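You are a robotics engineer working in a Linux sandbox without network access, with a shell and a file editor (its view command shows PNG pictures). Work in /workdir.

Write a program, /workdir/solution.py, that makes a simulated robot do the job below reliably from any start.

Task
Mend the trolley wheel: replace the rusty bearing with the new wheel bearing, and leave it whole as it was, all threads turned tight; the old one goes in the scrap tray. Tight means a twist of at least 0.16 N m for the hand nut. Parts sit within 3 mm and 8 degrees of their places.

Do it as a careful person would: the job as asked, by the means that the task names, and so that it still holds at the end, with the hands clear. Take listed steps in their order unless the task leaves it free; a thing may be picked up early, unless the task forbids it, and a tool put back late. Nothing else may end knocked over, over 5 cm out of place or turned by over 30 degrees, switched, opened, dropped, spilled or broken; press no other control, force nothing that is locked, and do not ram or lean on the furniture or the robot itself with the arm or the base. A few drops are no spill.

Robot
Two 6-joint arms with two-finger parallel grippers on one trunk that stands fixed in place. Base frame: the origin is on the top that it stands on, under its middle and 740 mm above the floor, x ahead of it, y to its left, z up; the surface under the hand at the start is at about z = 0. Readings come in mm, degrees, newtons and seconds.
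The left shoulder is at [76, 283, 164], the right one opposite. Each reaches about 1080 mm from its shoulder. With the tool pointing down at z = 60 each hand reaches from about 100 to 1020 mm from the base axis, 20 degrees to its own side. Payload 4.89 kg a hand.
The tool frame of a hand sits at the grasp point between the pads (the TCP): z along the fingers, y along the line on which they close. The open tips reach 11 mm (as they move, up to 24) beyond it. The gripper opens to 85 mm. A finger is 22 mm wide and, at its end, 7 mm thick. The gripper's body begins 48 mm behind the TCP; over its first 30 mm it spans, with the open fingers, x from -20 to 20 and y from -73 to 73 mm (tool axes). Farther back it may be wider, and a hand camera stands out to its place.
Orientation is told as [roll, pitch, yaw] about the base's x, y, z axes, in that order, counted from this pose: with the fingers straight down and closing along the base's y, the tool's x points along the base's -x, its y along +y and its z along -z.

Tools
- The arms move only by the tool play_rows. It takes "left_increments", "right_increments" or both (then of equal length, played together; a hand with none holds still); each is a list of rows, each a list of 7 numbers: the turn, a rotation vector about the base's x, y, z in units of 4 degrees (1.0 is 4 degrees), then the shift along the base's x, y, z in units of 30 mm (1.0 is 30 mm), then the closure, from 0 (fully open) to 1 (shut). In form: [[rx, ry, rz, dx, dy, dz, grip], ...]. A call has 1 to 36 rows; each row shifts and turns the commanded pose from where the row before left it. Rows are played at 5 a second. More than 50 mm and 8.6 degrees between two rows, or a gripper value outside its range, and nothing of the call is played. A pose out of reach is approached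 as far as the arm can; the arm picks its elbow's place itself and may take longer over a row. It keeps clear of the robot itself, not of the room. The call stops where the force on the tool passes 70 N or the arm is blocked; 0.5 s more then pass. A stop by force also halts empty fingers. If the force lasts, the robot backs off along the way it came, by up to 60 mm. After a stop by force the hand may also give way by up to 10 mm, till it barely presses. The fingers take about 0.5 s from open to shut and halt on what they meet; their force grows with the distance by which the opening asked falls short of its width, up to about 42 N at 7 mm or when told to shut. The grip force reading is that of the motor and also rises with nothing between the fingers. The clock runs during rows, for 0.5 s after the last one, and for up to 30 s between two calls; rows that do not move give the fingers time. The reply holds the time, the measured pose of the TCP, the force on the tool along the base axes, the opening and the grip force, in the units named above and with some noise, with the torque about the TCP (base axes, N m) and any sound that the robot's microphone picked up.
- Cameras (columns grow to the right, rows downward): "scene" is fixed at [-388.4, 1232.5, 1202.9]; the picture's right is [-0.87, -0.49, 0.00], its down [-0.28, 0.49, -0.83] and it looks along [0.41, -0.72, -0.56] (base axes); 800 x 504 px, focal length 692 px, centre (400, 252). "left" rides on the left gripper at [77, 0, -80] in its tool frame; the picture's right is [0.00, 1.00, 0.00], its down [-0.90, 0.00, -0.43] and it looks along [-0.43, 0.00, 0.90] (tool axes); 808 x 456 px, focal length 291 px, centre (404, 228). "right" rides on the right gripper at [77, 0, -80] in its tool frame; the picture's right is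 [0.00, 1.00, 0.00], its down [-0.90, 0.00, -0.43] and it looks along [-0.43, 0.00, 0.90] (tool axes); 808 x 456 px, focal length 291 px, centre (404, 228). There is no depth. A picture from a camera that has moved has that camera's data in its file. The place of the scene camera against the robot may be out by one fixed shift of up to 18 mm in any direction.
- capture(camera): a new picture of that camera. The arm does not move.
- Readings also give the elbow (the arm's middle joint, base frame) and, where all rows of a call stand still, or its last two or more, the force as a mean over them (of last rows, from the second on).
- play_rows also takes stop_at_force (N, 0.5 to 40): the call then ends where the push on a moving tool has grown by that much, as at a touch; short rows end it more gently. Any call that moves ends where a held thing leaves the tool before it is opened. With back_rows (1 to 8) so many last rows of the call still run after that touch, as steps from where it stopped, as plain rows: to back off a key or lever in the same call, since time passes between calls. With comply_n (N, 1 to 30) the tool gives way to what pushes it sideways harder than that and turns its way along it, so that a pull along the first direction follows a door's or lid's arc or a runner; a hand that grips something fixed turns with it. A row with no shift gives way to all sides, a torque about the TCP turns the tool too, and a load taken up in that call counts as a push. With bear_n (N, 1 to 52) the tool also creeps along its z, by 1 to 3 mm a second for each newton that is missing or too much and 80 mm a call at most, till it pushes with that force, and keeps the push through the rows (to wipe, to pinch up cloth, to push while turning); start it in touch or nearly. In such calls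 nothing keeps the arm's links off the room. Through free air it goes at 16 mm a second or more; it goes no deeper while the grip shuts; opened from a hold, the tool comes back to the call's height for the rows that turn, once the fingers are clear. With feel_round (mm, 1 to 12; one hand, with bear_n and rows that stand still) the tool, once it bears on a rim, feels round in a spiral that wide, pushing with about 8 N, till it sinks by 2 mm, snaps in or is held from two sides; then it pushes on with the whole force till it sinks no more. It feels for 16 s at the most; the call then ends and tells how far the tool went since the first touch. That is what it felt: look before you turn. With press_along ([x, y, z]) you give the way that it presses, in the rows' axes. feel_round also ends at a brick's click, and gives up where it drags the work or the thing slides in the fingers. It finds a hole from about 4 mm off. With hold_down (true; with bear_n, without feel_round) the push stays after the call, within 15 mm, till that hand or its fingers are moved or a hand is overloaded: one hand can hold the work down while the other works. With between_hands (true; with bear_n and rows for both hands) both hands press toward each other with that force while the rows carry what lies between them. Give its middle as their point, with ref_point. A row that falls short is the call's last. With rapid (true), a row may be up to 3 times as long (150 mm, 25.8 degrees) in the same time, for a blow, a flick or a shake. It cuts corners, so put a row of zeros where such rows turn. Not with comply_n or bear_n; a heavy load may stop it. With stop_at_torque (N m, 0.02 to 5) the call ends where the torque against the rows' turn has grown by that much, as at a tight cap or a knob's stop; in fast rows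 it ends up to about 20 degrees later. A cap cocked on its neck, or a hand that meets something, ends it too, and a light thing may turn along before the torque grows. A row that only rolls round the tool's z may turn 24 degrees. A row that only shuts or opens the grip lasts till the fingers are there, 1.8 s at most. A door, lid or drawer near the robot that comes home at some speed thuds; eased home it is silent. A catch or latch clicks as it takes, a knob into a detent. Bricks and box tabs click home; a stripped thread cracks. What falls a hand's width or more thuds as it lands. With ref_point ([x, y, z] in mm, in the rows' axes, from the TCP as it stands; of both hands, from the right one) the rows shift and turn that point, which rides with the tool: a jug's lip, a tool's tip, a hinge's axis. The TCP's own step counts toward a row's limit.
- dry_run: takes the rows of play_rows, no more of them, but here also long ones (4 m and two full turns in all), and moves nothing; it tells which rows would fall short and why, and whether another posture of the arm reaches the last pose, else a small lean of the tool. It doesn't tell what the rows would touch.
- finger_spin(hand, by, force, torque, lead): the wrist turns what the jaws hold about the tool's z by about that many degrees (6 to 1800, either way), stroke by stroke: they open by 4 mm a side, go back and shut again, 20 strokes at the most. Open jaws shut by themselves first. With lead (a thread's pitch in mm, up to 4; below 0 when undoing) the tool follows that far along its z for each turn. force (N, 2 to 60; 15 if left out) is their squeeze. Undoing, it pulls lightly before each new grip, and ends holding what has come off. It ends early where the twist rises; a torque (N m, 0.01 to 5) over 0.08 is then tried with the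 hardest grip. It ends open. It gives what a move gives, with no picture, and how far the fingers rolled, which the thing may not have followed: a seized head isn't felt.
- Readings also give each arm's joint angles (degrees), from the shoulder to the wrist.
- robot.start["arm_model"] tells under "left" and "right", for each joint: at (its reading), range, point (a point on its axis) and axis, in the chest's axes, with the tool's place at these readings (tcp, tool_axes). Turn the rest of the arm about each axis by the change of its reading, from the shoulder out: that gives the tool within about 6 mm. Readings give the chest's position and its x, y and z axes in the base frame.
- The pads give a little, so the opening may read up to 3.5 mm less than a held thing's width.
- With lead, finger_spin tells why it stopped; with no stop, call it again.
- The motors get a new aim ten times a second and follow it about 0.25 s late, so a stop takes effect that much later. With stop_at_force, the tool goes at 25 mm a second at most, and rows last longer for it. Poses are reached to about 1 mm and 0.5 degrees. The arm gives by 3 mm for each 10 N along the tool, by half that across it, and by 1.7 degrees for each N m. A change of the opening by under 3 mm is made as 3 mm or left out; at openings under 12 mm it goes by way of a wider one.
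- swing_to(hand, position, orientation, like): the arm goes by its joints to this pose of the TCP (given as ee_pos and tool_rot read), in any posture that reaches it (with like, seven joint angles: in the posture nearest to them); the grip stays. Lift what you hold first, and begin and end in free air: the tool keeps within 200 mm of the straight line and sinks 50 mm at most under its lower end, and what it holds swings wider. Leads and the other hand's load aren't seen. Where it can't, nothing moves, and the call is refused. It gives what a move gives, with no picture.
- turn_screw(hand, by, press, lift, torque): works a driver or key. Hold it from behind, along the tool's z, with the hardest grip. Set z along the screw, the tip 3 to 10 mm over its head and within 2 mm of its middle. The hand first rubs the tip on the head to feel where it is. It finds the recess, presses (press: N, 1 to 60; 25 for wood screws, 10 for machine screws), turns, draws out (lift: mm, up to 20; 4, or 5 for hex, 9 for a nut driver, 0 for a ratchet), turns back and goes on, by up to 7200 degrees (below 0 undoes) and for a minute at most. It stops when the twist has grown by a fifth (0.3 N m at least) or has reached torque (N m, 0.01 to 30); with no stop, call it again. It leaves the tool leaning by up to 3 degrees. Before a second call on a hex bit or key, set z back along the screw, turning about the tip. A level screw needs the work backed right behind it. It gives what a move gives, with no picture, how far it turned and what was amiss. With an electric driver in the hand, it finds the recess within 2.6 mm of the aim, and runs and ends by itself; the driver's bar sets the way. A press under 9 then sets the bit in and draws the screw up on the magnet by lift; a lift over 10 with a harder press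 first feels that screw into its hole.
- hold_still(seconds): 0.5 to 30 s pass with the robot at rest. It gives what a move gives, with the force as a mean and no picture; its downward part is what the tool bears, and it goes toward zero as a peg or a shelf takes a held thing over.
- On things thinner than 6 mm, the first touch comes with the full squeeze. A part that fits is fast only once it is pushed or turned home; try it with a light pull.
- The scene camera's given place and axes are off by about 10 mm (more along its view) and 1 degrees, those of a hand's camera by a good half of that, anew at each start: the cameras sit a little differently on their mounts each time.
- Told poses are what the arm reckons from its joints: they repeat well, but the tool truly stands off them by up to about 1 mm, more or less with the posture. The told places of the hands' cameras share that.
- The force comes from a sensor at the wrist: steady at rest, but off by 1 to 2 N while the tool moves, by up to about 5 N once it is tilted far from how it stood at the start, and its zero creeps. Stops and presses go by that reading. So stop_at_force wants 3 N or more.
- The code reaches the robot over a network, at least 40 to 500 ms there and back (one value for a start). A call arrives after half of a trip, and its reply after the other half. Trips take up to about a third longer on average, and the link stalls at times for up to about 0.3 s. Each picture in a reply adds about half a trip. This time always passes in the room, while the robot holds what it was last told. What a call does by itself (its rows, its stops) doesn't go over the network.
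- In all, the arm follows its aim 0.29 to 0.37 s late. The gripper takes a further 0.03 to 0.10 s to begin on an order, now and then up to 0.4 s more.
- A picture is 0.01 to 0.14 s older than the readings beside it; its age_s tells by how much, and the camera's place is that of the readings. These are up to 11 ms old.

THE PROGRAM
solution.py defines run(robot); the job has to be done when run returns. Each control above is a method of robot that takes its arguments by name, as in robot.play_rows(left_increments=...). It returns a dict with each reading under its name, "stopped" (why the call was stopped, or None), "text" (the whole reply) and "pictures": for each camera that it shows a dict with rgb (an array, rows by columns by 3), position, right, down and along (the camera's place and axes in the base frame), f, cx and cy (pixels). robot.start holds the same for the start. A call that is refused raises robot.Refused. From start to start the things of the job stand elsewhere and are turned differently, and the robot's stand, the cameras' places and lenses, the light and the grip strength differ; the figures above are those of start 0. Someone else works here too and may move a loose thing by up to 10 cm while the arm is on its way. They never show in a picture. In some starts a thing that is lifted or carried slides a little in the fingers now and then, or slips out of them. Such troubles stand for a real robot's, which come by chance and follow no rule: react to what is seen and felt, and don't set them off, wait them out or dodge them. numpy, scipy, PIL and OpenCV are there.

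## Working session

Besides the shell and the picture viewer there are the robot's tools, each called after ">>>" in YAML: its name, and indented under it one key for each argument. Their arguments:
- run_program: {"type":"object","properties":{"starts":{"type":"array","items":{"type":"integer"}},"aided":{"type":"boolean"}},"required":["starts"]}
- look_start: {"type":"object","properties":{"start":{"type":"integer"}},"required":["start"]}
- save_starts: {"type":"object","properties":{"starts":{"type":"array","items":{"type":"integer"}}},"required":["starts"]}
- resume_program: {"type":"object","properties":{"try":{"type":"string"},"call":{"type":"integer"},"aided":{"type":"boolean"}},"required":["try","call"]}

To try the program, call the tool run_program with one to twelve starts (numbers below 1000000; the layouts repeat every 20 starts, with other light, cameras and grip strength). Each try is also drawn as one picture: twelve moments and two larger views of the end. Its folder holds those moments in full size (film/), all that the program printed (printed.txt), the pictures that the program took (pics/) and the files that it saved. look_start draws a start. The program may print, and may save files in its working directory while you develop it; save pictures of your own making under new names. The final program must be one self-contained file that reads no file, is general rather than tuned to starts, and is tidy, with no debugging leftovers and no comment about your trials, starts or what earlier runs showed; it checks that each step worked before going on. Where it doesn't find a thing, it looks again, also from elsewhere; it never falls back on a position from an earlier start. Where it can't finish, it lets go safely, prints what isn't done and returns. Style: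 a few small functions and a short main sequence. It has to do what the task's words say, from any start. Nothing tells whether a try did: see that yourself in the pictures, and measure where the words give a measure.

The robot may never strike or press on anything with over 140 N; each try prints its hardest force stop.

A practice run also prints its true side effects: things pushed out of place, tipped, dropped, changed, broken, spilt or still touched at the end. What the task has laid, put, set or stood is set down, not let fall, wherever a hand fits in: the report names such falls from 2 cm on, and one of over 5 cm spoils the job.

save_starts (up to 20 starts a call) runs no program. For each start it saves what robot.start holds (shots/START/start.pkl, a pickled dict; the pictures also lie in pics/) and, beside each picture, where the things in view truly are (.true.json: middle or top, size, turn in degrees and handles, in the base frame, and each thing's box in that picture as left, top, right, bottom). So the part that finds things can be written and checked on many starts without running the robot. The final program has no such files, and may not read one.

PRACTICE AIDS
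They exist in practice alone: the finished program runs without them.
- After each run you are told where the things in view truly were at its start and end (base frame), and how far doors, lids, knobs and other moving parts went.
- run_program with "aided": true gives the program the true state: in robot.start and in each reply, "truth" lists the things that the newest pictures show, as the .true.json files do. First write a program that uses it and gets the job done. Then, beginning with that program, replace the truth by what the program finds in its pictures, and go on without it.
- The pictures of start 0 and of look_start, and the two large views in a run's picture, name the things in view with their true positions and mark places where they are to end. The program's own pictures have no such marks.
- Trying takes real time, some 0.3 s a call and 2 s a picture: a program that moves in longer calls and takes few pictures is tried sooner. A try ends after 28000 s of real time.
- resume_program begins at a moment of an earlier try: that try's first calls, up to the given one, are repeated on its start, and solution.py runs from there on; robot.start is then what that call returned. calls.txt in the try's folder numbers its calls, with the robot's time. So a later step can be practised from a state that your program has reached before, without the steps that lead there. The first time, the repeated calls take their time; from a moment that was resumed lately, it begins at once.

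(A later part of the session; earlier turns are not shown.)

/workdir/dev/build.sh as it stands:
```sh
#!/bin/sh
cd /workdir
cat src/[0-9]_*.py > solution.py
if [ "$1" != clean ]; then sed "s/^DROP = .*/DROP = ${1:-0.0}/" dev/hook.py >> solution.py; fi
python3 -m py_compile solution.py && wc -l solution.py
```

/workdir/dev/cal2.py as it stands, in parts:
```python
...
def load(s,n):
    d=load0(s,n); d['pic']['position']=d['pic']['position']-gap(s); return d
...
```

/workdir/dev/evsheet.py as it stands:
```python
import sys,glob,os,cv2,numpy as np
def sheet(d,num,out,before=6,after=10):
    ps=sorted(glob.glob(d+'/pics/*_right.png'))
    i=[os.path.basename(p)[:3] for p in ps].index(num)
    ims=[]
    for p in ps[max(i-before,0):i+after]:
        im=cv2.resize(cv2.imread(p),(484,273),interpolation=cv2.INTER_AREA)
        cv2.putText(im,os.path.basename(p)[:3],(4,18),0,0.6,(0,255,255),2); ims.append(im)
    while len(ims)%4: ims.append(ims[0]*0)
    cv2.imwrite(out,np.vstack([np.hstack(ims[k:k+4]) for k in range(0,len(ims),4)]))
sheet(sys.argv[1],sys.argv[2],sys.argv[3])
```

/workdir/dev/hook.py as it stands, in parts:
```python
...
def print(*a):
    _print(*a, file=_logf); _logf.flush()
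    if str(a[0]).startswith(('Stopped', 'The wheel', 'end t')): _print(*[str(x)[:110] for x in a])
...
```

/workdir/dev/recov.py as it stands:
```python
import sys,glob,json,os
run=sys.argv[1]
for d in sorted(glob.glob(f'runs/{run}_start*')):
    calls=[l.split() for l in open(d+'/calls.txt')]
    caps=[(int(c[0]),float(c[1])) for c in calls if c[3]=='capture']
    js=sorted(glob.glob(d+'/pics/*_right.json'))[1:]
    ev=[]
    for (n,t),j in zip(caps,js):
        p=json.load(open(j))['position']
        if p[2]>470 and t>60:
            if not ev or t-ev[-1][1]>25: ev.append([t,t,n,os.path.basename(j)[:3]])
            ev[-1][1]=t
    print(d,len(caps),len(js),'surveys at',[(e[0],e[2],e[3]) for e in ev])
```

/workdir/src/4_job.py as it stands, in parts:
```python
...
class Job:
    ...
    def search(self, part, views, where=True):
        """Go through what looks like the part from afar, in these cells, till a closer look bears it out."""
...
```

View /workdir/runs/036_start210/film.png

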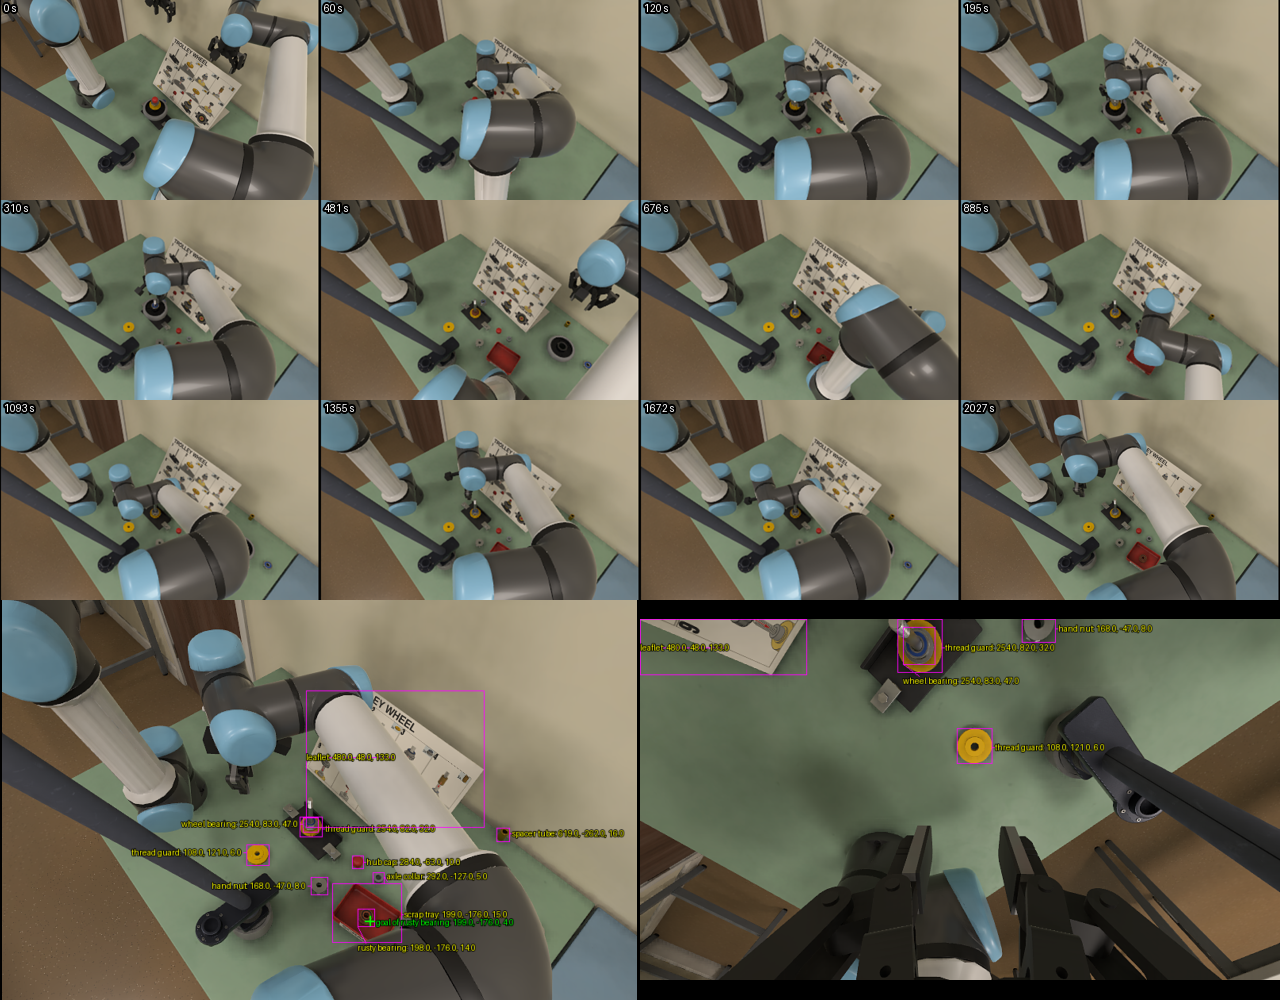

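```bash
cd /workdir; python3 dev/recov.py 036; cat dev/hook.py; cat dev/brief.py
```

```text
runs/036_start210 264 264 surveys at [(573.8, 260, '255'), (787.5, 366, '379'), (933.0, 438, '454'), (1081.1, 510, '530'), (1226.9, 581, '604'), (1375.2, 654, '679'), (1523.6, 726, '752'), (1671.6, 798, '826'), (1819.7, 871, '900'), (1963.1, 942, '974')]
runs/036_start211 101 101 surveys at [(295.7, 170, '202'), (485.0, 276, '317'), (627.5, 361, '406')]
runs/036_start212 64 64 surveys at []
runs/036_start213 124 124 surveys at [(198.1, 120, '147'), (288.3, 183, '217'), (350.1, 228, '265'), (560.8, 355, '400')]
runs/036_start214 55 55 surveys at []
runs/036_start215 110 110 surveys at [(203.3, 120, '147'), (565.2, 327, '372'), (751.9, 434, '485')]
runs/036_start216 55 55 surveys at []
runs/036_start217 64 64 surveys at []
runs/036_start218 64 64 surveys at []
runs/036_start219 81 81 surveys at [(260.3, 150, '182'), (539.3, 314, '359')]


# ---- development hook
import pickle as _pk, time as _time
np.set_printoptions(precision=1, suppress=True, linewidth=200)
_S = {'n': 0, 't': 0, 'drops': 0}
_print = print
_logf = open('log.txt', 'w')
DROP = 0.0
def print(*a):
    _print(*a, file=_logf); _logf.flush()
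    if str(a[0]).startswith(('Stopped', 'The wheel', 'end t')): _print(*[str(x)[:110] for x in a])
def _txt(x):
    return x.name if isinstance(x, Part) else 'grip%.0f' % x.pitch if isinstance(x, Grip) else str(x) if isinstance(x, (int, float, np.ndarray)) and np.size(x) < 6 else '_'
def _wrap(cls, name, after=None, big=False):
    f = getattr(cls, name)
    def g(self, *a, **k):
        hand = self if isinstance(self, Hand) else self.hand
        tag = name + '(' + ','.join(map(_txt, a[-3:])) + ')'
        if big: print('==', tag, 't', _S['t'], 'call', _S['n']); _S['tag'] = tag
        try: r = f(self, *a, **k)
        except Trouble as e:
            if not hasattr(e, 'told'): e.told = 1; print('  !!', tag, e, hand.pose, hand.width, 'call', _S['n'])
            raise
        if after: print('  ', tag, '->', after(self, hand, a, r))
        return r
    setattr(cls, name, g)
class _Rob:
    def __init__(s, r): s.r = r; s.start = r.start; s.Refused = r.Refused; s.dice = np.random.default_rng(int(r.start['pictures']['right']['rgb'].sum()) % 100000)
    def __getattr__(s, n):
        def call(**k):
            _S['n'] += 1; hand = _S.get('hand'); rows = k.get('right_increments')
            if n == 'play_rows' and hand and hand.grip and len(k) == 1 and len(rows) > 3 and hand.pose[2] > 30 and not (hand.grip.part is NUT and abs(rows[0][2]) > 0.5 and abs(rows[0][3]) + abs(rows[0][4]) < 0.01) and s.dice.random() < DROP * (0.5 if _S['t'] - _S.get('last drop', -99) < 150 else 1):
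                i = int(s.dice.integers(0, len(rows) - 1)); _S['drops'] += 1; _S['last drop'] = _S['t']
                print('  ** DROP', hand.grip.part.name, 'row', i, 'of', len(rows), 'from', hand.pose)
                s.r.play_rows(right_increments=rows[:i] + [r[:6] + [1 - (hand.width + 4) / 85] for r in rows[i:i + 4]]); _S['n'] += 1
                k = {'right_increments': [[0] * 6 + [rows[0][6]]]}
            r = getattr(s.r, n)(**k); _S['last'] = r
            if 'time' in r: _S['t'] = r['time']; _S['read'] = r
            if n != 'dry_run':
                for l in r['text'].splitlines():
                    if not l.startswith(('time', 'stops so far', 'left_', 'right_', 'chest', 'right joints allow', 'left joints allow', 'head pan')) and 'as much as was asked' not in l and n != 'capture': print('      >>', _S['n'], l[:200])
            elif 'every row' not in r['text']: print('      dry:', r['text'][:120].replace('\n', ' '))
            return r
        return call
_look = Hand.look
def _l(self, canopies):
    v = _look(self, canopies); t = _S['last'].get('truth'); _S['truth'] = t
    screens = [self.turn.apply(finger_points(self.width, side)) + self.pose[:3] for side in (-1, 1)]
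    if self.grip: screens.append(self.grip.part.points(self.grip.part_at(self.pose)))
    _pk.dump({'pic': v.picture, 'fingers': screens, 'canopies': canopies, 'mount': v.mount.copy(), 'truth': t, 'pose': self.pose, 'width': self.width, 'tag': _S.get('tag'), 'n': _S['n']}, open('v%04d.pkl' % _S['n'], 'wb'))
    return v
Hand.look = _l
_sighting = sighting
def sighting(views, part, poses, witnesses=1):
    t0 = _time.process_time(); pose, fit = _sighting(views, part, poses, witnesses); note = ''
    c = [o for o in _S.get('truth') or [] if 'tilt' in o]
    if c:
        o = min(c, key=lambda o: np.linalg.norm(o['centre'] - pose[:3])); note = '| %s err %s tilt %s' % (o['name'], pose[:3] - o['centre'], o['tilt'])
    print('   see', _S['n'], part.name, pose, 'fit %.2f' % fit, 'v%d' % len(views), '%.1fs' % (_time.process_time() - t0), note)
    return pose, fit
def _gb(job, hand, a, r):
    b = job.bench; _S['hand'] = hand
    _pk.dump(b.__dict__ | {'poses': None}, open('bench.pkl', 'wb'))
    return b.axle, 'mount', hand.mount, 'bracket', b.bracket, 'tray', b.tray, 'leaf', b.leaflet, 'edge', b.far_edge
_st = lambda j, h, a, r: '%s %s w %s F %s' % (r, h.pose, h.width, _S['read']['right_ft_force'])
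for _n in ('pick_up', 'put_on', 'set_down', 'search', 'recover'): _wrap(Job, _n, big=True)
_wrap(Job, 'map_bench', _gb); _wrap(Job, 'spot_tray', lambda j, h, a, r: j.bench.tray); _wrap(Job, 'approach', lambda j, h, a, r: (_txt(r[0]), r[0] is a[0].grip, h.pose))
_wrap(Hand, 'feel_to', _st); _wrap(Hand, 'close', _st); _wrap(Hand, 'move')
_wrap(Job, 'tighten', lambda j, h, a, r: 'z %.1f T %.2f' % (h.pose[2], h.twist))
_run = run
def run(robot):
    _run(_Rob(robot)); print('end t', _S['t'], 'calls', _S['n'], 'test drops', _S['drops'], 'cpu %.0f' % _time.process_time())
import sys,re
L=open('/workdir/runs/%s/log.txt'%sys.argv[1]).read().splitlines(); lo,hi=(int(a) for a in sys.argv[2:4]); call=0; out=[]
for i,l in enumerate(L):
    l=re.sub(r'\s+',' ',l).strip().replace('[ ','[')
    m=re.search(r'(?:call|see|>>) (\d+)',l)
    if m: call=int(m[1])
    if not lo<=call<=hi or l.startswith(('dry:','close','spot_tray')): continue
    if l.startswith('see'):
        if i+1<len(L) and L[i+1].strip().startswith('see') and ' v3' not in l and ' v1' not in l: continue
        l=re.sub(r' \d\.\ds \|.*err','',l)
    l=re.sub(r'^(approach|feel_to)\(.*?\) -> ',r'\1 ',l); l=re.sub(r' w [\d.]+ F.*','',l); l=re.sub(r'^(!! \w+)\(.*\) the',r'\1 the',l)
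    out.append(l[:125])
print('\n'.join(out))
```

```bash
cd /workdir && python3 dev/evsheet.py runs/036_start210 255 data/ev/e210_a.png && python3 - <<'E'
import glob,os,cv2,numpy as np,json
ps=sorted(glob.glob('runs/036_start210/pics/*_right.png'))
ps=[p for p in ps if 150<int(os.path.basename(p)[:3])<380]
for p in ps:
    j=json.load(open(p[:-3]+'json')); print(os.path.basename(p)[:3],j['position'],np.round(j['along'],2))
ims=[]
for p in ps[:20]:
    im=cv2.resize(cv2.imread(p),(484,273),interpolation=cv2.INTER_AREA)
    cv2.putText(im,os.path.basename(p)[:3],(4,18),0,0.6,(0,255,255),2); ims.append(im)
cv2.imwrite('data/ev/e210_b.png',np.vstack([np.hstack(ims[k:k+4]) for k in range(0,len(ims),4)]))
E
```

```text
157 [212.6, -127.7, 170.1] [ 0.44 -0.   -0.9 ]
162 [175.9, 81.4, 273.3] [ 0.43 -0.   -0.9 ]
173 [29.5, 120.6, 166.0] [ 0.43 -0.   -0.9 ]
177 [175.9, 81.7, 268.1] [ 0.43 -0.   -0.9 ]
189 [381.1, -452.5, 180.1] [ 0.43  0.   -0.9 ]
195 [176.1, 81.1, 257.9] [ 0.43  0.   -0.9 ]
206 [350.5, -325.0, 214.0] [ 0.42  0.   -0.91]
212 [252.4, -36.7, 184.1] [ 0.    0.85 -0.52]
228 [448.4, -271.4, 128.0] [ 0.85 -0.01 -0.53]
235 [252.2, -33.5, 161.9] [ 0.    0.85 -0.52]
245 [175.5, 74.5, 339.5] [ 0.43 -0.   -0.9 ]
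249 [175.1, 81.4, 350.7] [ 0.43 -0.   -0.9 ]
252 [291.0, 14.8, 350.9] [-0.21  0.37 -0.9 ]
255 [301.2, -278.6, 498.1] [ 0.43 -0.   -0.9 ]
259 [312.9, -280.2, 524.5] [ 0.01  0.   -1.  ]
262 [262.6, 0.0, 524.9] [ 0.01  0.   -1.  ]
265 [301.5, 119.8, 498.8] [ 0.43  0.   -0.9 ]
269 [119.6, -173.9, 278.5] [ 0.44  0.   -0.9 ]
273 [198.3, 135.6, 275.4] [ 0.3 -0.3 -0.9]
276 [198.6, 26.3, 275.3] [ 0.3  0.3 -0.9]
279 [306.9, 26.4, 275.9] [-0.3   0.31 -0.9 ]
284 [252.2, -34.0, 162.2] [ 0.01  0.85 -0.52]
292 [119.8, -176.1, 279.2] [ 0.43 -0.   -0.9 ]
299 [311.8, -177.5, 129.8] [-0.85  0.01 -0.52]
303 [119.4, -178.0, 278.9] [ 0.43  0.01 -0.9 ]
308 [281.5, 14.7, 125.3] [ 0.43  0.74 -0.52]
310 [282.6, 13.4, 59.9] [ 0.42  0.74 -0.52]
312 [281.5, 14.5, 125.0] [ 0.43  0.74 -0.52]
316 [284.2, 168.0, 238.8] [ 0.31 -0.3  -0.9 ]
319 [284.1, 59.3, 238.3] [ 0.3   0.31 -0.9 ]
323 [393.1, 59.2, 238.9] [-0.3   0.31 -0.9 ]
327 [300.5, 231.7, 188.3] [ 0.3  -0.31 -0.9 ]
330 [301.0, 122.3, 188.4] [ 0.3   0.31 -0.9 ]
334 [409.2, 122.4, 239.3] [-0.31  0.3  -0.9 ]
339 [239.4, 178.4, 124.4] [ 0.85  0.   -0.52]
341 [238.2, 178.0, 60.2] [ 0.85 -0.   -0.53]
350 [253.1, -34.4, 161.8] [-0.    0.85 -0.52]
356 [482.3, -354.9, 127.9] [ 0.6   0.6  -0.52]
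358 [481.7, -355.5, 63.5] [ 0.61  0.6  -0.52]
368 [456.4, -251.4, 339.1] [ 0.43  0.   -0.9 ]
372 [176.1, 81.1, 350.6] [ 0.43  0.   -0.9 ]
376 [291.3, 14.7, 350.8] [-0.22  0.37 -0.9 ]
379 [301.7, -280.6, 498.8] [ 0.43 -0.   -0.9 ]
```

View /workdir/data/ev/e210_b.png

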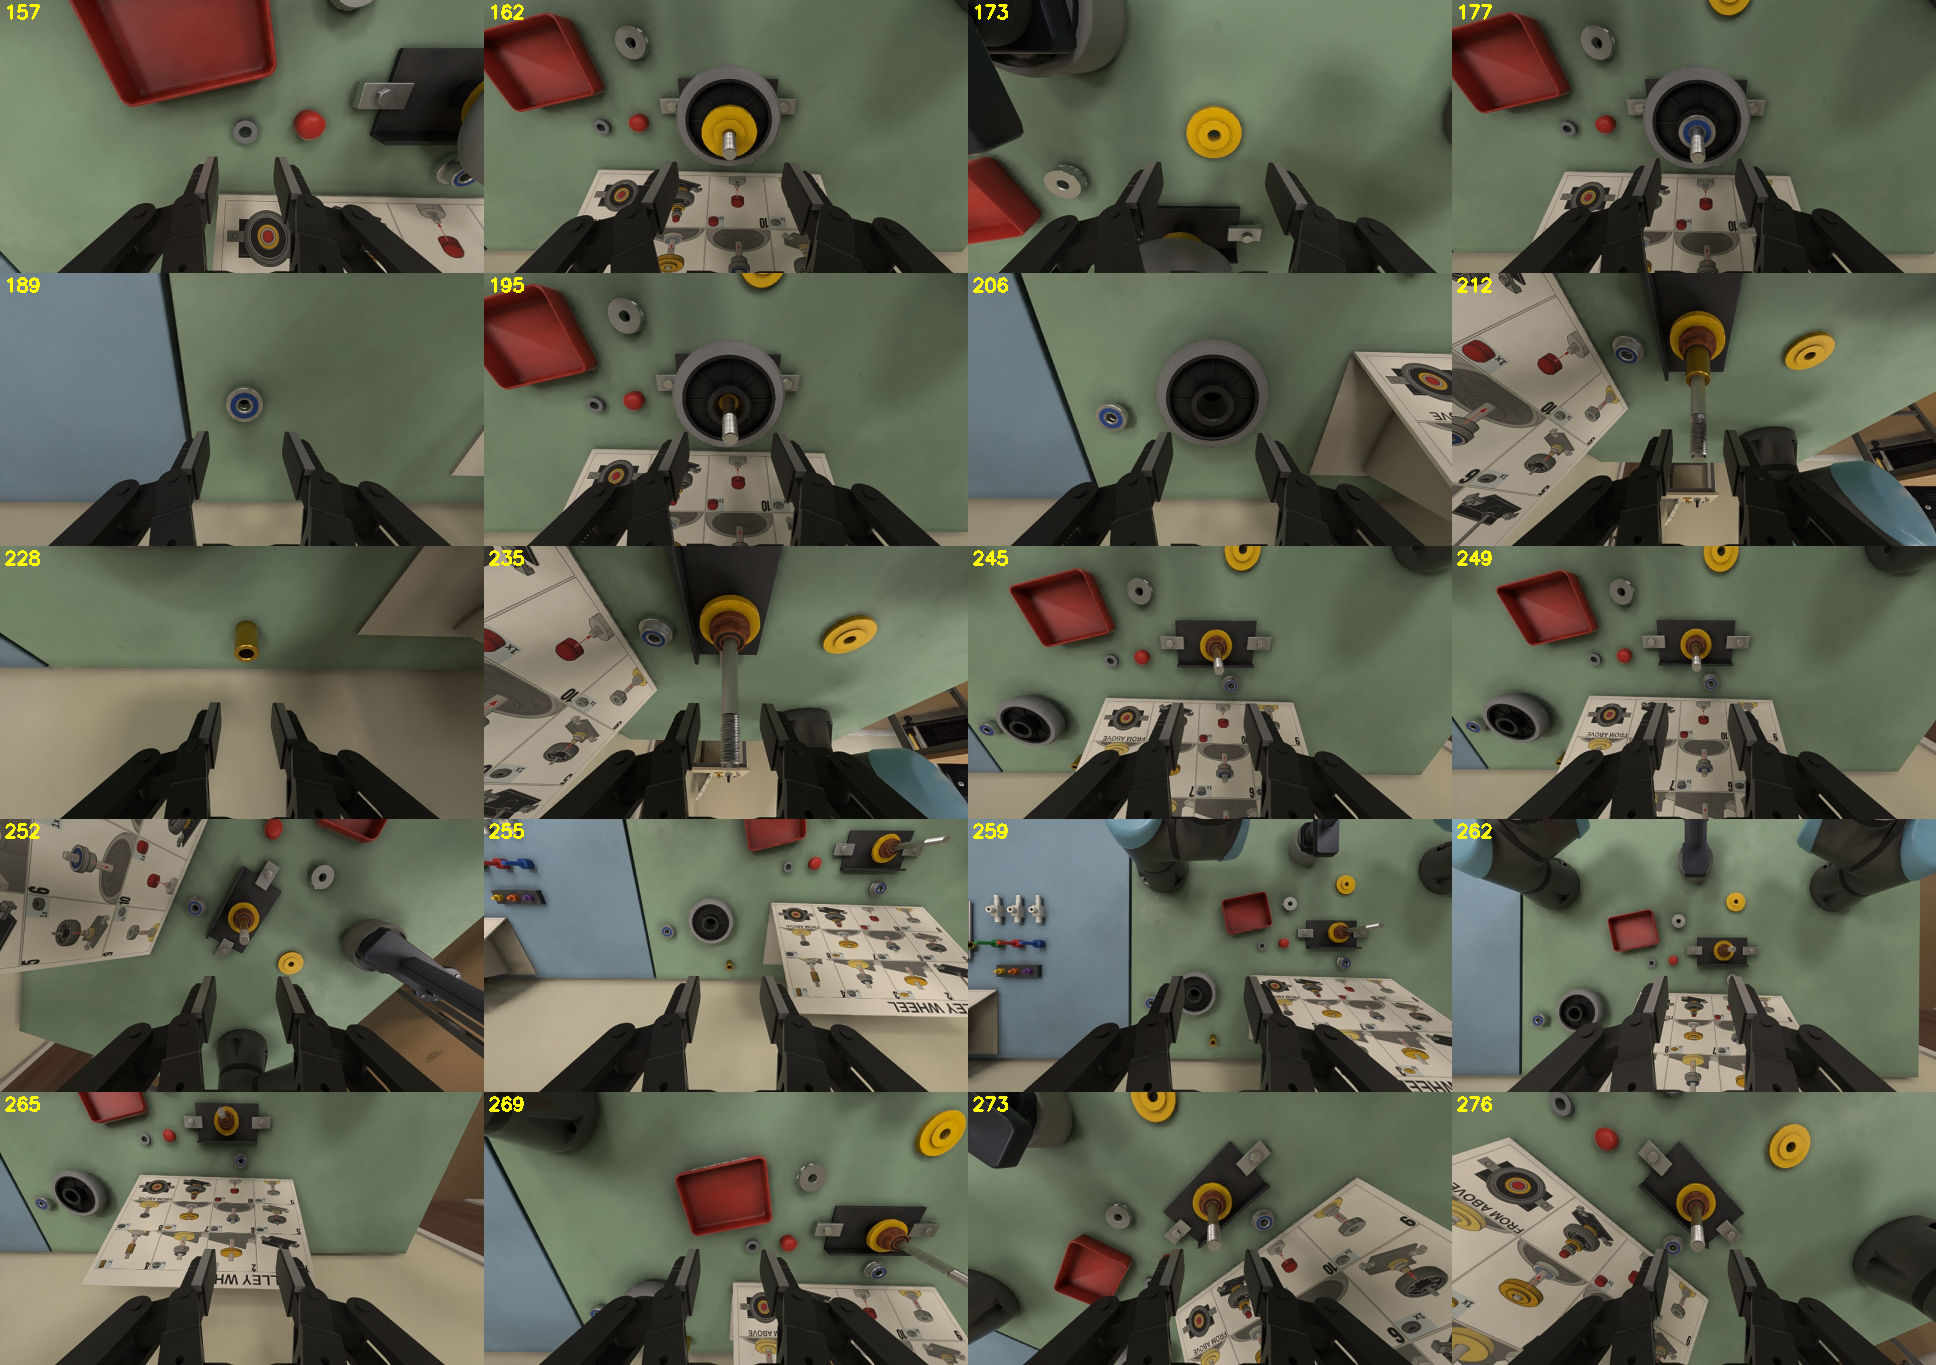

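```bash
cd /workdir && python3 - <<'E'
import glob,os,cv2,numpy as np,json
ps=sorted(glob.glob('runs/036_start210/pics/*_right.png'))
ps=[p for p in ps if 349<int(os.path.basename(p)[:3])<445]
for p in ps:
    j=json.load(open(p[:-3]+'json')); print(os.path.basename(p)[:3],j['position'],np.round(j['along'],2))
ims=[]
for p in [p for p in ps if os.path.basename(p)[:3] in ('356','358','368','379')]+ps[12:20]:
    im=cv2.resize(cv2.imread(p),(484,273),interpolation=cv2.INTER_AREA)
    cv2.putText(im,os.path.basename(p)[:3],(4,18),0,0.6,(0,255,255),2); ims.append(im)
cv2.imwrite('data/ev/e210_b.png',np.vstack([np.hstack(ims[k:k+4]) for k in range(0,len(ims),4)]))
E
awk '$1>=335 && $1<=368' runs/036_start210/calls.txt | tr '\n' ';'
```

```text
350 [253.1, -34.4, 161.8] [-0.    0.85 -0.52]
356 [482.3, -354.9, 127.9] [ 0.6   0.6  -0.52]
358 [481.7, -355.5, 63.5] [ 0.61  0.6  -0.52]
368 [456.4, -251.4, 339.1] [ 0.43  0.   -0.9 ]
372 [176.1, 81.1, 350.6] [ 0.43  0.   -0.9 ]
376 [291.3, 14.7, 350.8] [-0.22  0.37 -0.9 ]
379 [301.7, -280.6, 498.8] [ 0.43 -0.   -0.9 ]
382 [312.5, -279.6, 524.5] [ 0.01 -0.   -1.  ]
385 [263.1, 0.2, 523.9] [ 0.01  0.   -1.  ]
388 [301.6, 120.3, 499.3] [ 0.43 -0.   -0.9 ]
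391 [119.2, -177.0, 278.2] [ 0.43 -0.   -0.9 ]
394 [216.6, 147.4, 296.2] [ 0.3 -0.3 -0.9]
398 [217.6, 40.2, 295.9] [ 0.31  0.31 -0.9 ]
401 [325.9, 39.9, 295.7] [-0.3   0.31 -0.9 ]
404 [175.2, 146.6, 295.5] [ 0.31 -0.31 -0.9 ]
407 [175.7, 39.4, 296.1] [ 0.3  0.3 -0.9]
410 [285.0, 39.7, 295.8] [-0.31  0.3  -0.9 ]
414 [69.3, 171.1, 190.5] [ 0.3 -0.3 -0.9]
418 [68.4, 61.7, 189.2] [ 0.31  0.31 -0.9 ]
421 [176.8, 62.3, 190.4] [-0.3   0.31 -0.9 ]
424 [199.0, 113.7, 301.4] [ 0.3  -0.3  -0.91]
427 [198.3, 6.7, 300.8] [ 0.31  0.3  -0.9 ]
430 [307.8, 6.6, 300.1] [-0.31  0.31 -0.9 ]
433 [62.4, 156.5, 190.8] [ 0.3  -0.31 -0.9 ]
436 [62.0, 46.6, 190.8] [ 0.3  0.3 -0.9]
440 [170.5, 45.9, 190.3] [-0.3   0.31 -0.9 ]
335 723.3 s capture;336 724.0 s dry_run;337 727.6 s play_rows;338 728.0 s capture;339 728.7 s dry_run;340 731.3 s play_rows;341 731.8 s capture;342 732.5 s dry_run;343 739.0 s play_rows;344 739.4 s capture;345 742.5 s dry_run;346 746.0 s play_rows;347 746.5 s capture;348 747.3 s dry_run;349 751.3 s play_rows;350 751.7 s capture;351 752.4 s dry_run;352 756.5 s play_rows;353 757.0 s capture;354 759.0 s dry_run;355 765.4 s play_rows;356 765.8 s capture;357 766.5 s dry_run;358 770.5 s play_rows;359 771.0 s capture;360 771.7 s dry_run;361 775.8 s play_rows;362 776.2 s capture;363 778.6 s dry_run;364 785.3 s play_rows;365 787.0 s play_rows;366 787.5 s capture;367 788.1 s dry_run;368 792.1 s play_rows;
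```

View /workdir/data/ev/e210_b.png

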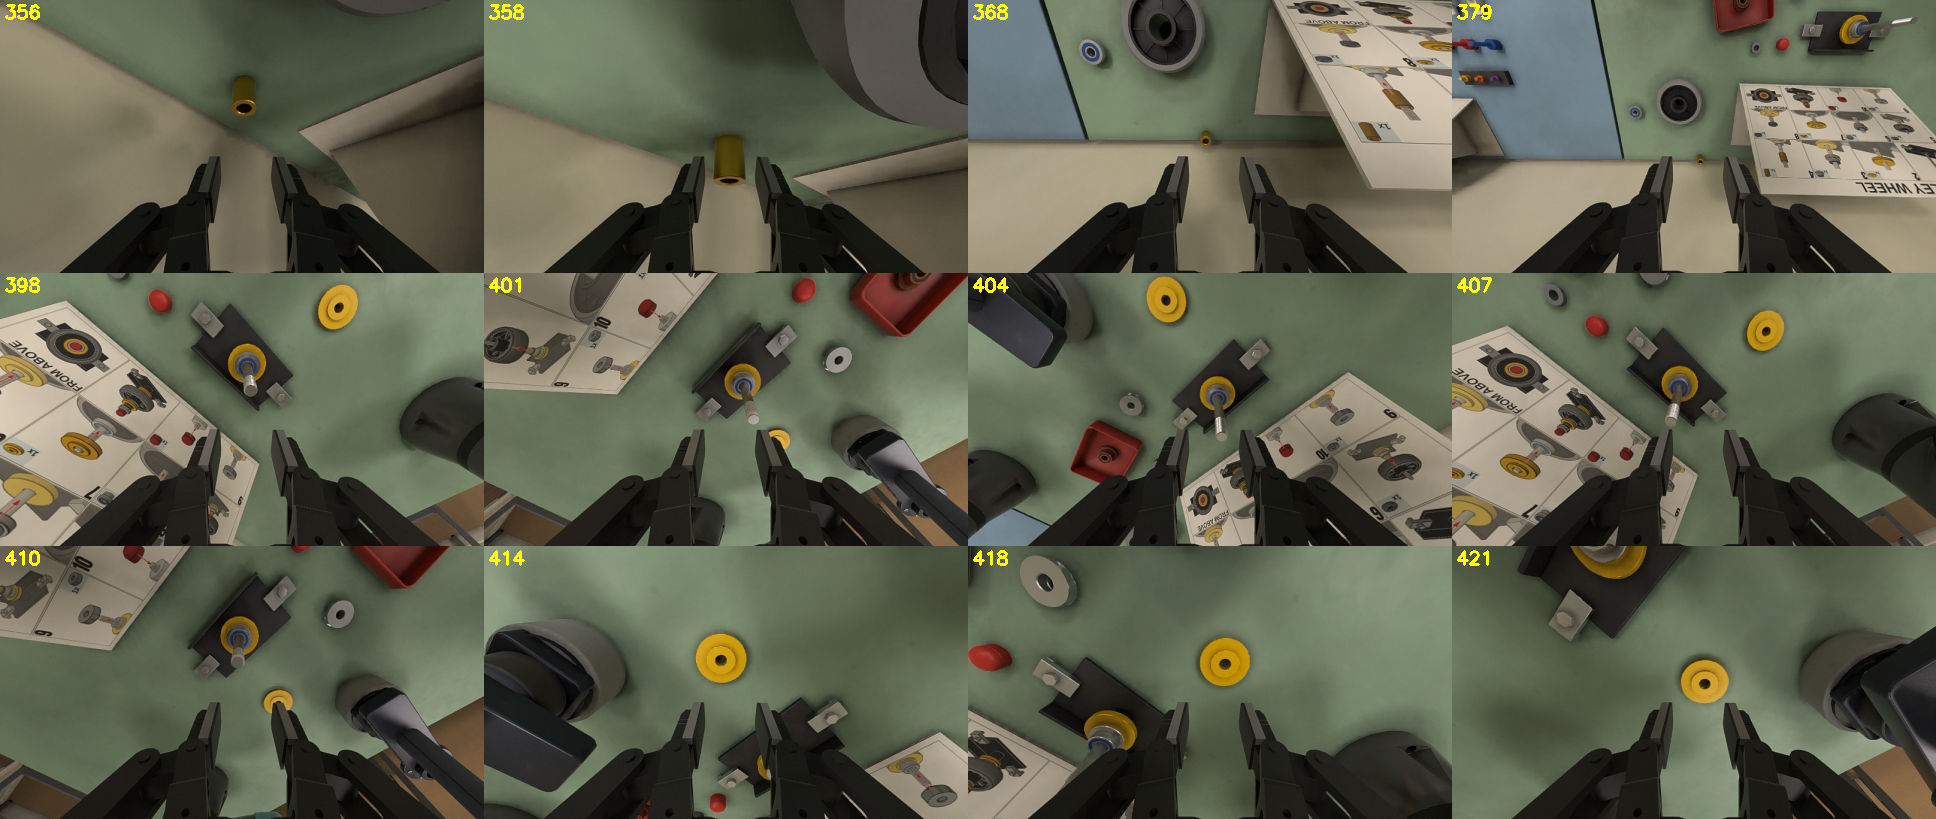

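```bash
cd /workdir && dev/build.sh 0.0 && cat dev/sum.py && cat dev/fake.py | head -80
```

```text
1181 solution.py
import sys,glob,re
for r in sorted(glob.glob('/workdir/runs/%s_start*'%sys.argv[1]),key=lambda r:int(r.split('start')[1])):
    if len(sys.argv)>2 and r.split('start')[1] not in sys.argv[2:]: continue
    print('---',r.split('/')[-1]); last=prev=''; L=open(r+'/log.txt').read().splitlines(); show=0
    for l in L:
        l=re.sub(r'\s+',' ',l).strip()
        if l.startswith('**'): print('  ',re.sub(r' row.*from','',l)); show=0
        elif l.startswith('!!'):
            m=re.match(r'!! (\w+)\(.*\) (the .*?|there.*?|some.*?) \[.*call (\d+)',l)
            t=(m[1]+': '+m[2]) if m else l[:100]
            if 'not in the fingers' not in t or not last.startswith('**'): print('   !!',t,m[3] if m else '')
        elif l.startswith('== search') and 'new bearing,_) t' in l and not last: pass
        elif l.startswith('== search'): show=1
        elif l.startswith('==') and show: print('      found',prev[4:130]); show=0
        elif l.startswith(('Stopped','The wheel')): print('  ',l[:70])
        if l.startswith('see') and (not show or 'fit' not in prev or show==1 or ' v3' in l and float(re.search(r'fit (\S+)',l)[1])>float(re.search(r'fit (\S+)',prev)[1])):
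            prev=l; show=show and (2 if ' v3' in l else 1)
        if l.startswith(('**','!!')): last=l
import pickle, sys, time, glob, re, types
import numpy as np
src=''.join(open(f).read() for f in sorted(glob.glob('/workdir/src/[1234]_*.py')))
exec(compile(src,'src','exec'))
PARTS={p.name:p for p in STACK+[NEW_BEARING]}
np.set_printoptions(precision=1,suppress=True,linewidth=170)
def V(d): return View(d['pic'],d['mount'],d['fingers'],d.get('canopies',[]))
def fake(run,call):
    job=Job.__new__(Job); job.hand=types.SimpleNamespace(grip=None,width=85); job.shoulders=np.array([[60,-420.],[60,420.]])
    b=Bench.__new__(Bench); b.__dict__.update(pickle.load(open(run+'/bench.pkl','rb'))); b.poses={p:b.seated(p) for p in STACK}
    for l in open(run+'/log.txt'):
        m=re.match(r'\s+see (\d+) (.*?) \[(.*?)\] fit (\S+)',l)
        if m and int(m[1])<=call and float(m[4])>0.3: b.note(PARTS[m[2]],np.array(m[3].split(),float))
    job.bench=b; return job
```

>>> run_program:
  starts: [210,230]
  aided: true

```text
start 210: the program ran to its end; ended at 1144 s after 524 calls; force stops 0; side effects: none; picture: runs/037_start210/film.png
truly, at the start (base frame, mm): wheel bearing middle [341.0, 115.0, 10.0], turned -77.0 degrees; thread guard middle [254.0, 82.0, 113.0], turned -90.0 degrees; spoked wheel middle [254.0, 82.0, 72.0], turned -90.0 degrees; hand nut middle [254.0, 82.0, 135.0], turned -90.0 degrees; hub cap middle [254.0, 82.0, 156.0], turned -90.0 degrees; leaflet middle [480.0, 48.0, 133.0], turned -91.0 degrees
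truly, at the end (base frame, mm): wheel bearing middle [254.0, 83.0, 47.0], turned -47.0 degrees; thread guard middle [254.0, 82.0, 113.0], turned -89.0 degrees; spoked wheel middle [254.0, 82.0, 72.0], turned 146.0 degrees; hand nut middle [254.0, 82.0, 135.0], turned -157.0 degrees; hub cap middle [254.0, 82.0, 156.0], turned 12.0 degrees; rusty bearing middle [198.0, -176.0, 14.0], turned 0.0 degrees; scrap tray top [199.0, -177.0, 4.0], turned -78.0 degrees; leaflet middle [480.0, 48.0, 133.0], turned -91.0 degrees; scrap tray middle [199.0, -177.0, 15.0], turned -78.0 degrees
The wheel is mended and the rusty bearing is in the scrap tray.
end t 1144.3 calls 524 test drops 0 cpu 32

start 230: the program ran to its end; ended at 747 s after 411 calls; force stops 0; side effects: none; picture: runs/037_start230/film.png
truly, at the start (base frame, mm): wheel bearing middle [341.0, 115.0, 10.0], turned -77.0 degrees; wheel bearing middle [254.0, 82.0, 98.0], turned -90.0 degrees; thread guard middle [254.0, 82.0, 32.0], turned -90.0 degrees; thread guard middle [254.0, 82.0, 113.0], turned -90.0 degrees; spoked wheel middle [254.0, 82.0, 72.0], turned -90.0 degrees; axle collar middle [254.0, 82.0, 123.0], turned -90.0 degrees; hand nut middle [254.0, 82.0, 135.0], turned -90.0 degrees; hub cap middle [254.0, 82.0, 156.0], turned -90.0 degrees; light switch rocker middle [635.0, 600.0, 453.0], turned to 7.0 degrees (shut -7.0, open 7.0); leaflet middle [480.0, 48.0, 133.0], turned -91.0 degrees
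truly, at the end (base frame, mm): wheel bearing middle [254.0, 82.0, 47.0], turned -46.0 degrees; wheel bearing middle [254.0, 82.0, 98.0], turned -90.0 degrees; thread guard middle [253.0, 82.0, 32.0], turned -90.0 degrees; thread guard middle [254.0, 82.0, 113.0], turned -98.0 degrees; spoked wheel middle [255.0, 82.0, 72.0], turned -105.0 degrees; axle collar middle [254.0, 83.0, 123.0], turned -90.0 degrees; hand nut middle [254.0, 82.0, 135.0], turned -153.0 degrees; hub cap middle [254.0, 82.0, 156.0], turned -90.0 degrees; rusty bearing middle [197.0, -177.0, 14.0], turned 1.0 degrees; scrap tray top [198.0, -176.0, 4.0], turned -78.0 degrees; leaflet middle [480.0, 48.0, 133.0], turned -91.0 degrees; scrap tray middle [198.0, -176.0, 15.0], turned -78.0 degrees
truly, parts that move: light switch rocker turns from -7 (shut) to 7 (open) degrees: 7 at the start, 7 to 7 on the way, 7 at the end
The wheel is mended and the rusty bearing is in the scrap tray.
end t 747.1 calls 411 test drops 0 cpu 25
```

```bash
cd /workdir; python3 dev/sum.py 037; grep -n "map_bench\|set_down" -A0 runs/037_start210/log.txt | cut -c1-260; grep -n "spacer" runs/037_start210/log.txt | cut -c1-200
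```

```text
--- 037_start210
   !! move: the wheel is not in the fingers 168
      found 203 wheel [299.9 -56.5 27. 0. -23. ] fit 0.59 v3 0.7s | spoked wheel err [-0.1 -0.5 0. ] tilt 179
   !! move: the spacer is not in the fingers 284
      found 320 spacer [291.3 195. 16. 0. 0.1] fit 0.69 v3 0.3s | spacer tube err [ 0.3 -1. 0. ] tilt 0
      found 408 axle collar [ 290.9 -160. 4.5 0. 8. ] fit 0.67 v3 0.3s | axle collar err [-0.1 -1. -0.5] tilt 0
      found 504 hub cap [368.2 -25.3 10.2 0. 0.2] fit 0.75 v3 0.3s | hub cap err [-0.8 -0.3 0.2] tilt 0
   The wheel is mended and the rusty bearing is in the scrap tray.
--- 037_start230
      found 272 wheel [ 380.8 -236.9 27. 0. -10.4] fit 0.58 v3 0.7s
   The wheel is mended and the rusty bearing is in the scrap tray.
5:   map_bench(0) -> (array([254.1,  81.3]), 'mount', array([-3.3,  5.5,  1. ,  0.3,  0.2, -0.4]), 'bracket', array([254.1,  81.3,   0. ]), 'tray', array([ 199.5, -173.5,  102. ]), 'leaf', array([384.1,  41.3,   0. ]), 'edge', np.float64(636.0))
--
13:== set_down(_,0) t 95.0 call 52
--
36:== set_down(_,0) t 224.3 call 108
--
45:== set_down(_,0) t 258.2 call 122
--
54:== set_down(_,0) t 291.1 call 137
--
63:== set_down(_,0) t 321.3 call 151
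--
72:== set_down(_,0) t 360.4 call 166
--
89:== set_down(_,0) t 440.4 call 211
--
98:== set_down(_,0) t 479.0 call 227
--
122:== set_down(_,4) t 522.9 call 246
68:   see 163 wheel [254.   81.4  72.    0.   33.7] fit 0.61 v1 0.2s | spacer tube err [ 0.  -0.6  0. ] tilt 0
92:== pick_up(spacer) t 457.5 call 219
93:   approach(spacer) -> ('grip-33', True, array([254.3,  71.7, 160. , -32.7,  90.1]))
94:   see 224 spacer [254.4  79.5  72.    0.   13. ] fit 0.58 v1 0.1s | spacer tube err [ 0.4 -2.5  0. ] tilt 0
106:   see 234 spacer [295.4 220.7  16.    0.   -7.2] fit 0.76 v1 0.1s | spacer tube err [-0.6 -0.3  0. ] tilt 0
153:== pick_up(spacer) t 582.6 call 272
158:   approach(spacer) -> ('grip-33', True, array([298.2, 211.3, 103.6, -32.8, 105.3]))
159:   see 278 spacer [297.  219.4  16.    0.    6.9] fit 0.75 v1 0.1s | spacer tube err [ 1.  -1.6  0. ] tilt 0
162:   see 280 spacer [297.5 217.1  16.    0.  -28.1] fit 0.66 v1 0.0s | spacer tube err [ 1.5 -3.9  0. ] tilt 0
170:  !! move([299.5 210.  152.3 -33.  104.9]) the spacer is not in the fingers [299.7 210.3 151.8 -33.  104.9] 12.4 call 284
171:== recover(spacer,1) t 603.5 call 284
184:== search(spacer,_) t 649.3 call 310
185:   see 310 spacer [291.9 197.1  16.    0.   13.1] fit 0.86 v7 1.3s | spacer tube err [0.9 1.1 0. ] tilt 0
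190:   see 320 spacer [291.3 195.   16.    0.    0.1] fit 0.69 v3 0.3s | spacer tube err [ 0.3 -1.   0. ] tilt 0
191:   see 320 spacer [0. 0. 0. 0. 0.] fit 0.00 v3 0.0s | thread guard err [-108. -121.   -6.] tilt 0
192:== pick_up(spacer) t 668.5 call 320
195:   approach(spacer) -> ('grip-33', True, array([281.2, 195.1, 103.9, -33.1,   0.2]))
196:   see 324 spacer [290.3 195.1  16.    0.   17.3] fit 0.75 v1 0.1s | spacer tube err [-0.7 -0.9  0. ] tilt 0
199:   see 326 spacer [288.3 195.1  16.    0.   30.8] fit 0.57 v1 0.0s | spacer tube err [-2.7 -0.9  0. ] tilt 0
211:   see 335 spacer [254.   82.4  72.    0.    9.9] fit 0.57 v1 0.0s | spacer tube err [-0.   0.4  0. ] tilt 0
232:   see 351 wheel [254.   81.9  72.    0.    1.2] fit 0.60 v1 0.2s | spacer tube err [-0.  -0.1  0. ] tilt 0
```

```bash
cd /workdir && python3 - <<'E'
import glob,pickle,re,collections
d=collections.defaultdict(list)
for f in sorted(glob.glob('runs/*/bench.pkl')):
    b=pickle.load(open(f,'rb'))
    if 'side_edge' in b and 'bracket' in b: d[int(re.search(r'start(\d+)',f)[1])%20].append(f.split('/')[1])
for k in sorted(d): print(k,d[k][-3:])
E
python3 - <<'E'
import glob,pickle,re,collections,os
d=collections.defaultdict(list)
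for f in sorted(glob.glob('/workdir/runs/*/v0004.pkl')+glob.glob('/workdir/runs/*/v0005.pkl')):
    d[int(re.search(r'start(\d+)',f)[1])%20].append(f.split('/')[3])
for k in sorted(d): print(k,d[k][-3:])
E
cat dev/lay.py | head -40
```

```text
1 ['024_start21', '027_start1', '030_start1']
2 ['024_start22', '027_start2', '030_start2']
3 ['031_start43', '032_start3', '033_start3']
4 ['024_start24', '031_start44']
5 ['032_start5', '033_start5', '034_start5']
6 ['031_start46', '033_start6', '034_start6']
7 ['024_start27']
8 ['024_start28']
9 ['031_start49', '032_start9', '033_start9']
10 ['031_start50', '037_start210', '037_start230']
12 ['030_start12']
13 ['024_start33', '034_start13']
14 ['031_start54', '034_start14']
17 ['031_start57', '032_start17']
0 ['017_start0', '019_start20', '022_start0']
1 ['024_start21', '027_start1', '030_start1']
2 ['024_start22', '027_start2', '030_start2']
3 ['031_start43', '032_start3', '033_start3']
4 ['018_start4', '024_start24', '031_start44']
5 ['032_start5', '033_start5', '034_start5']
6 ['031_start46', '033_start6', '034_start6']
7 ['018_start7', '022_start7', '024_start27']
8 ['018_start8', '022_start8', '024_start28']
9 ['031_start49', '032_start9', '033_start9']
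10 ['031_start50', '037_start210', '037_start230']
11 ['018_start11', '022_start11']
12 ['018_start12', '030_start12']
13 ['018_start13', '024_start33', '034_start13']
14 ['022_start14', '031_start54', '034_start14']
15 ['019_start15', '022_start15']
16 ['019_start16', '022_start16']
17 ['022_start17', '031_start57', '032_start17']
18 ['019_start18', '022_start18']
19 ['019_start19', '022_start19']
import pickle, glob, json, numpy as np
def layout(s):
    t={}
    L=[]
    for f in glob.glob(f'data/sv{s}/*.pkl'): L+=pickle.load(open(f,'rb'))['truth']
    for o in L:
        if 'centre' in o:
            n=o['name']
            if n=='wheel bearing' and o['centre'][2]>20: n='bearing@%d'%o['centre'][2]
            if 'rusty' in n: n='rusty@%d'%o['centre'][2]
            t[n]=o
    return t
if __name__=='__main__':
  for s in range(20):
    t=layout(s)
    print(s,[(k[:7],[int(v) for v in t[k]['centre'][:2]],int(t[k]['yaw'])) for k in ('hub cap','wheel bearing','scrap tray','leaflet') if k in t],[k for k in t if '@' in k])
```

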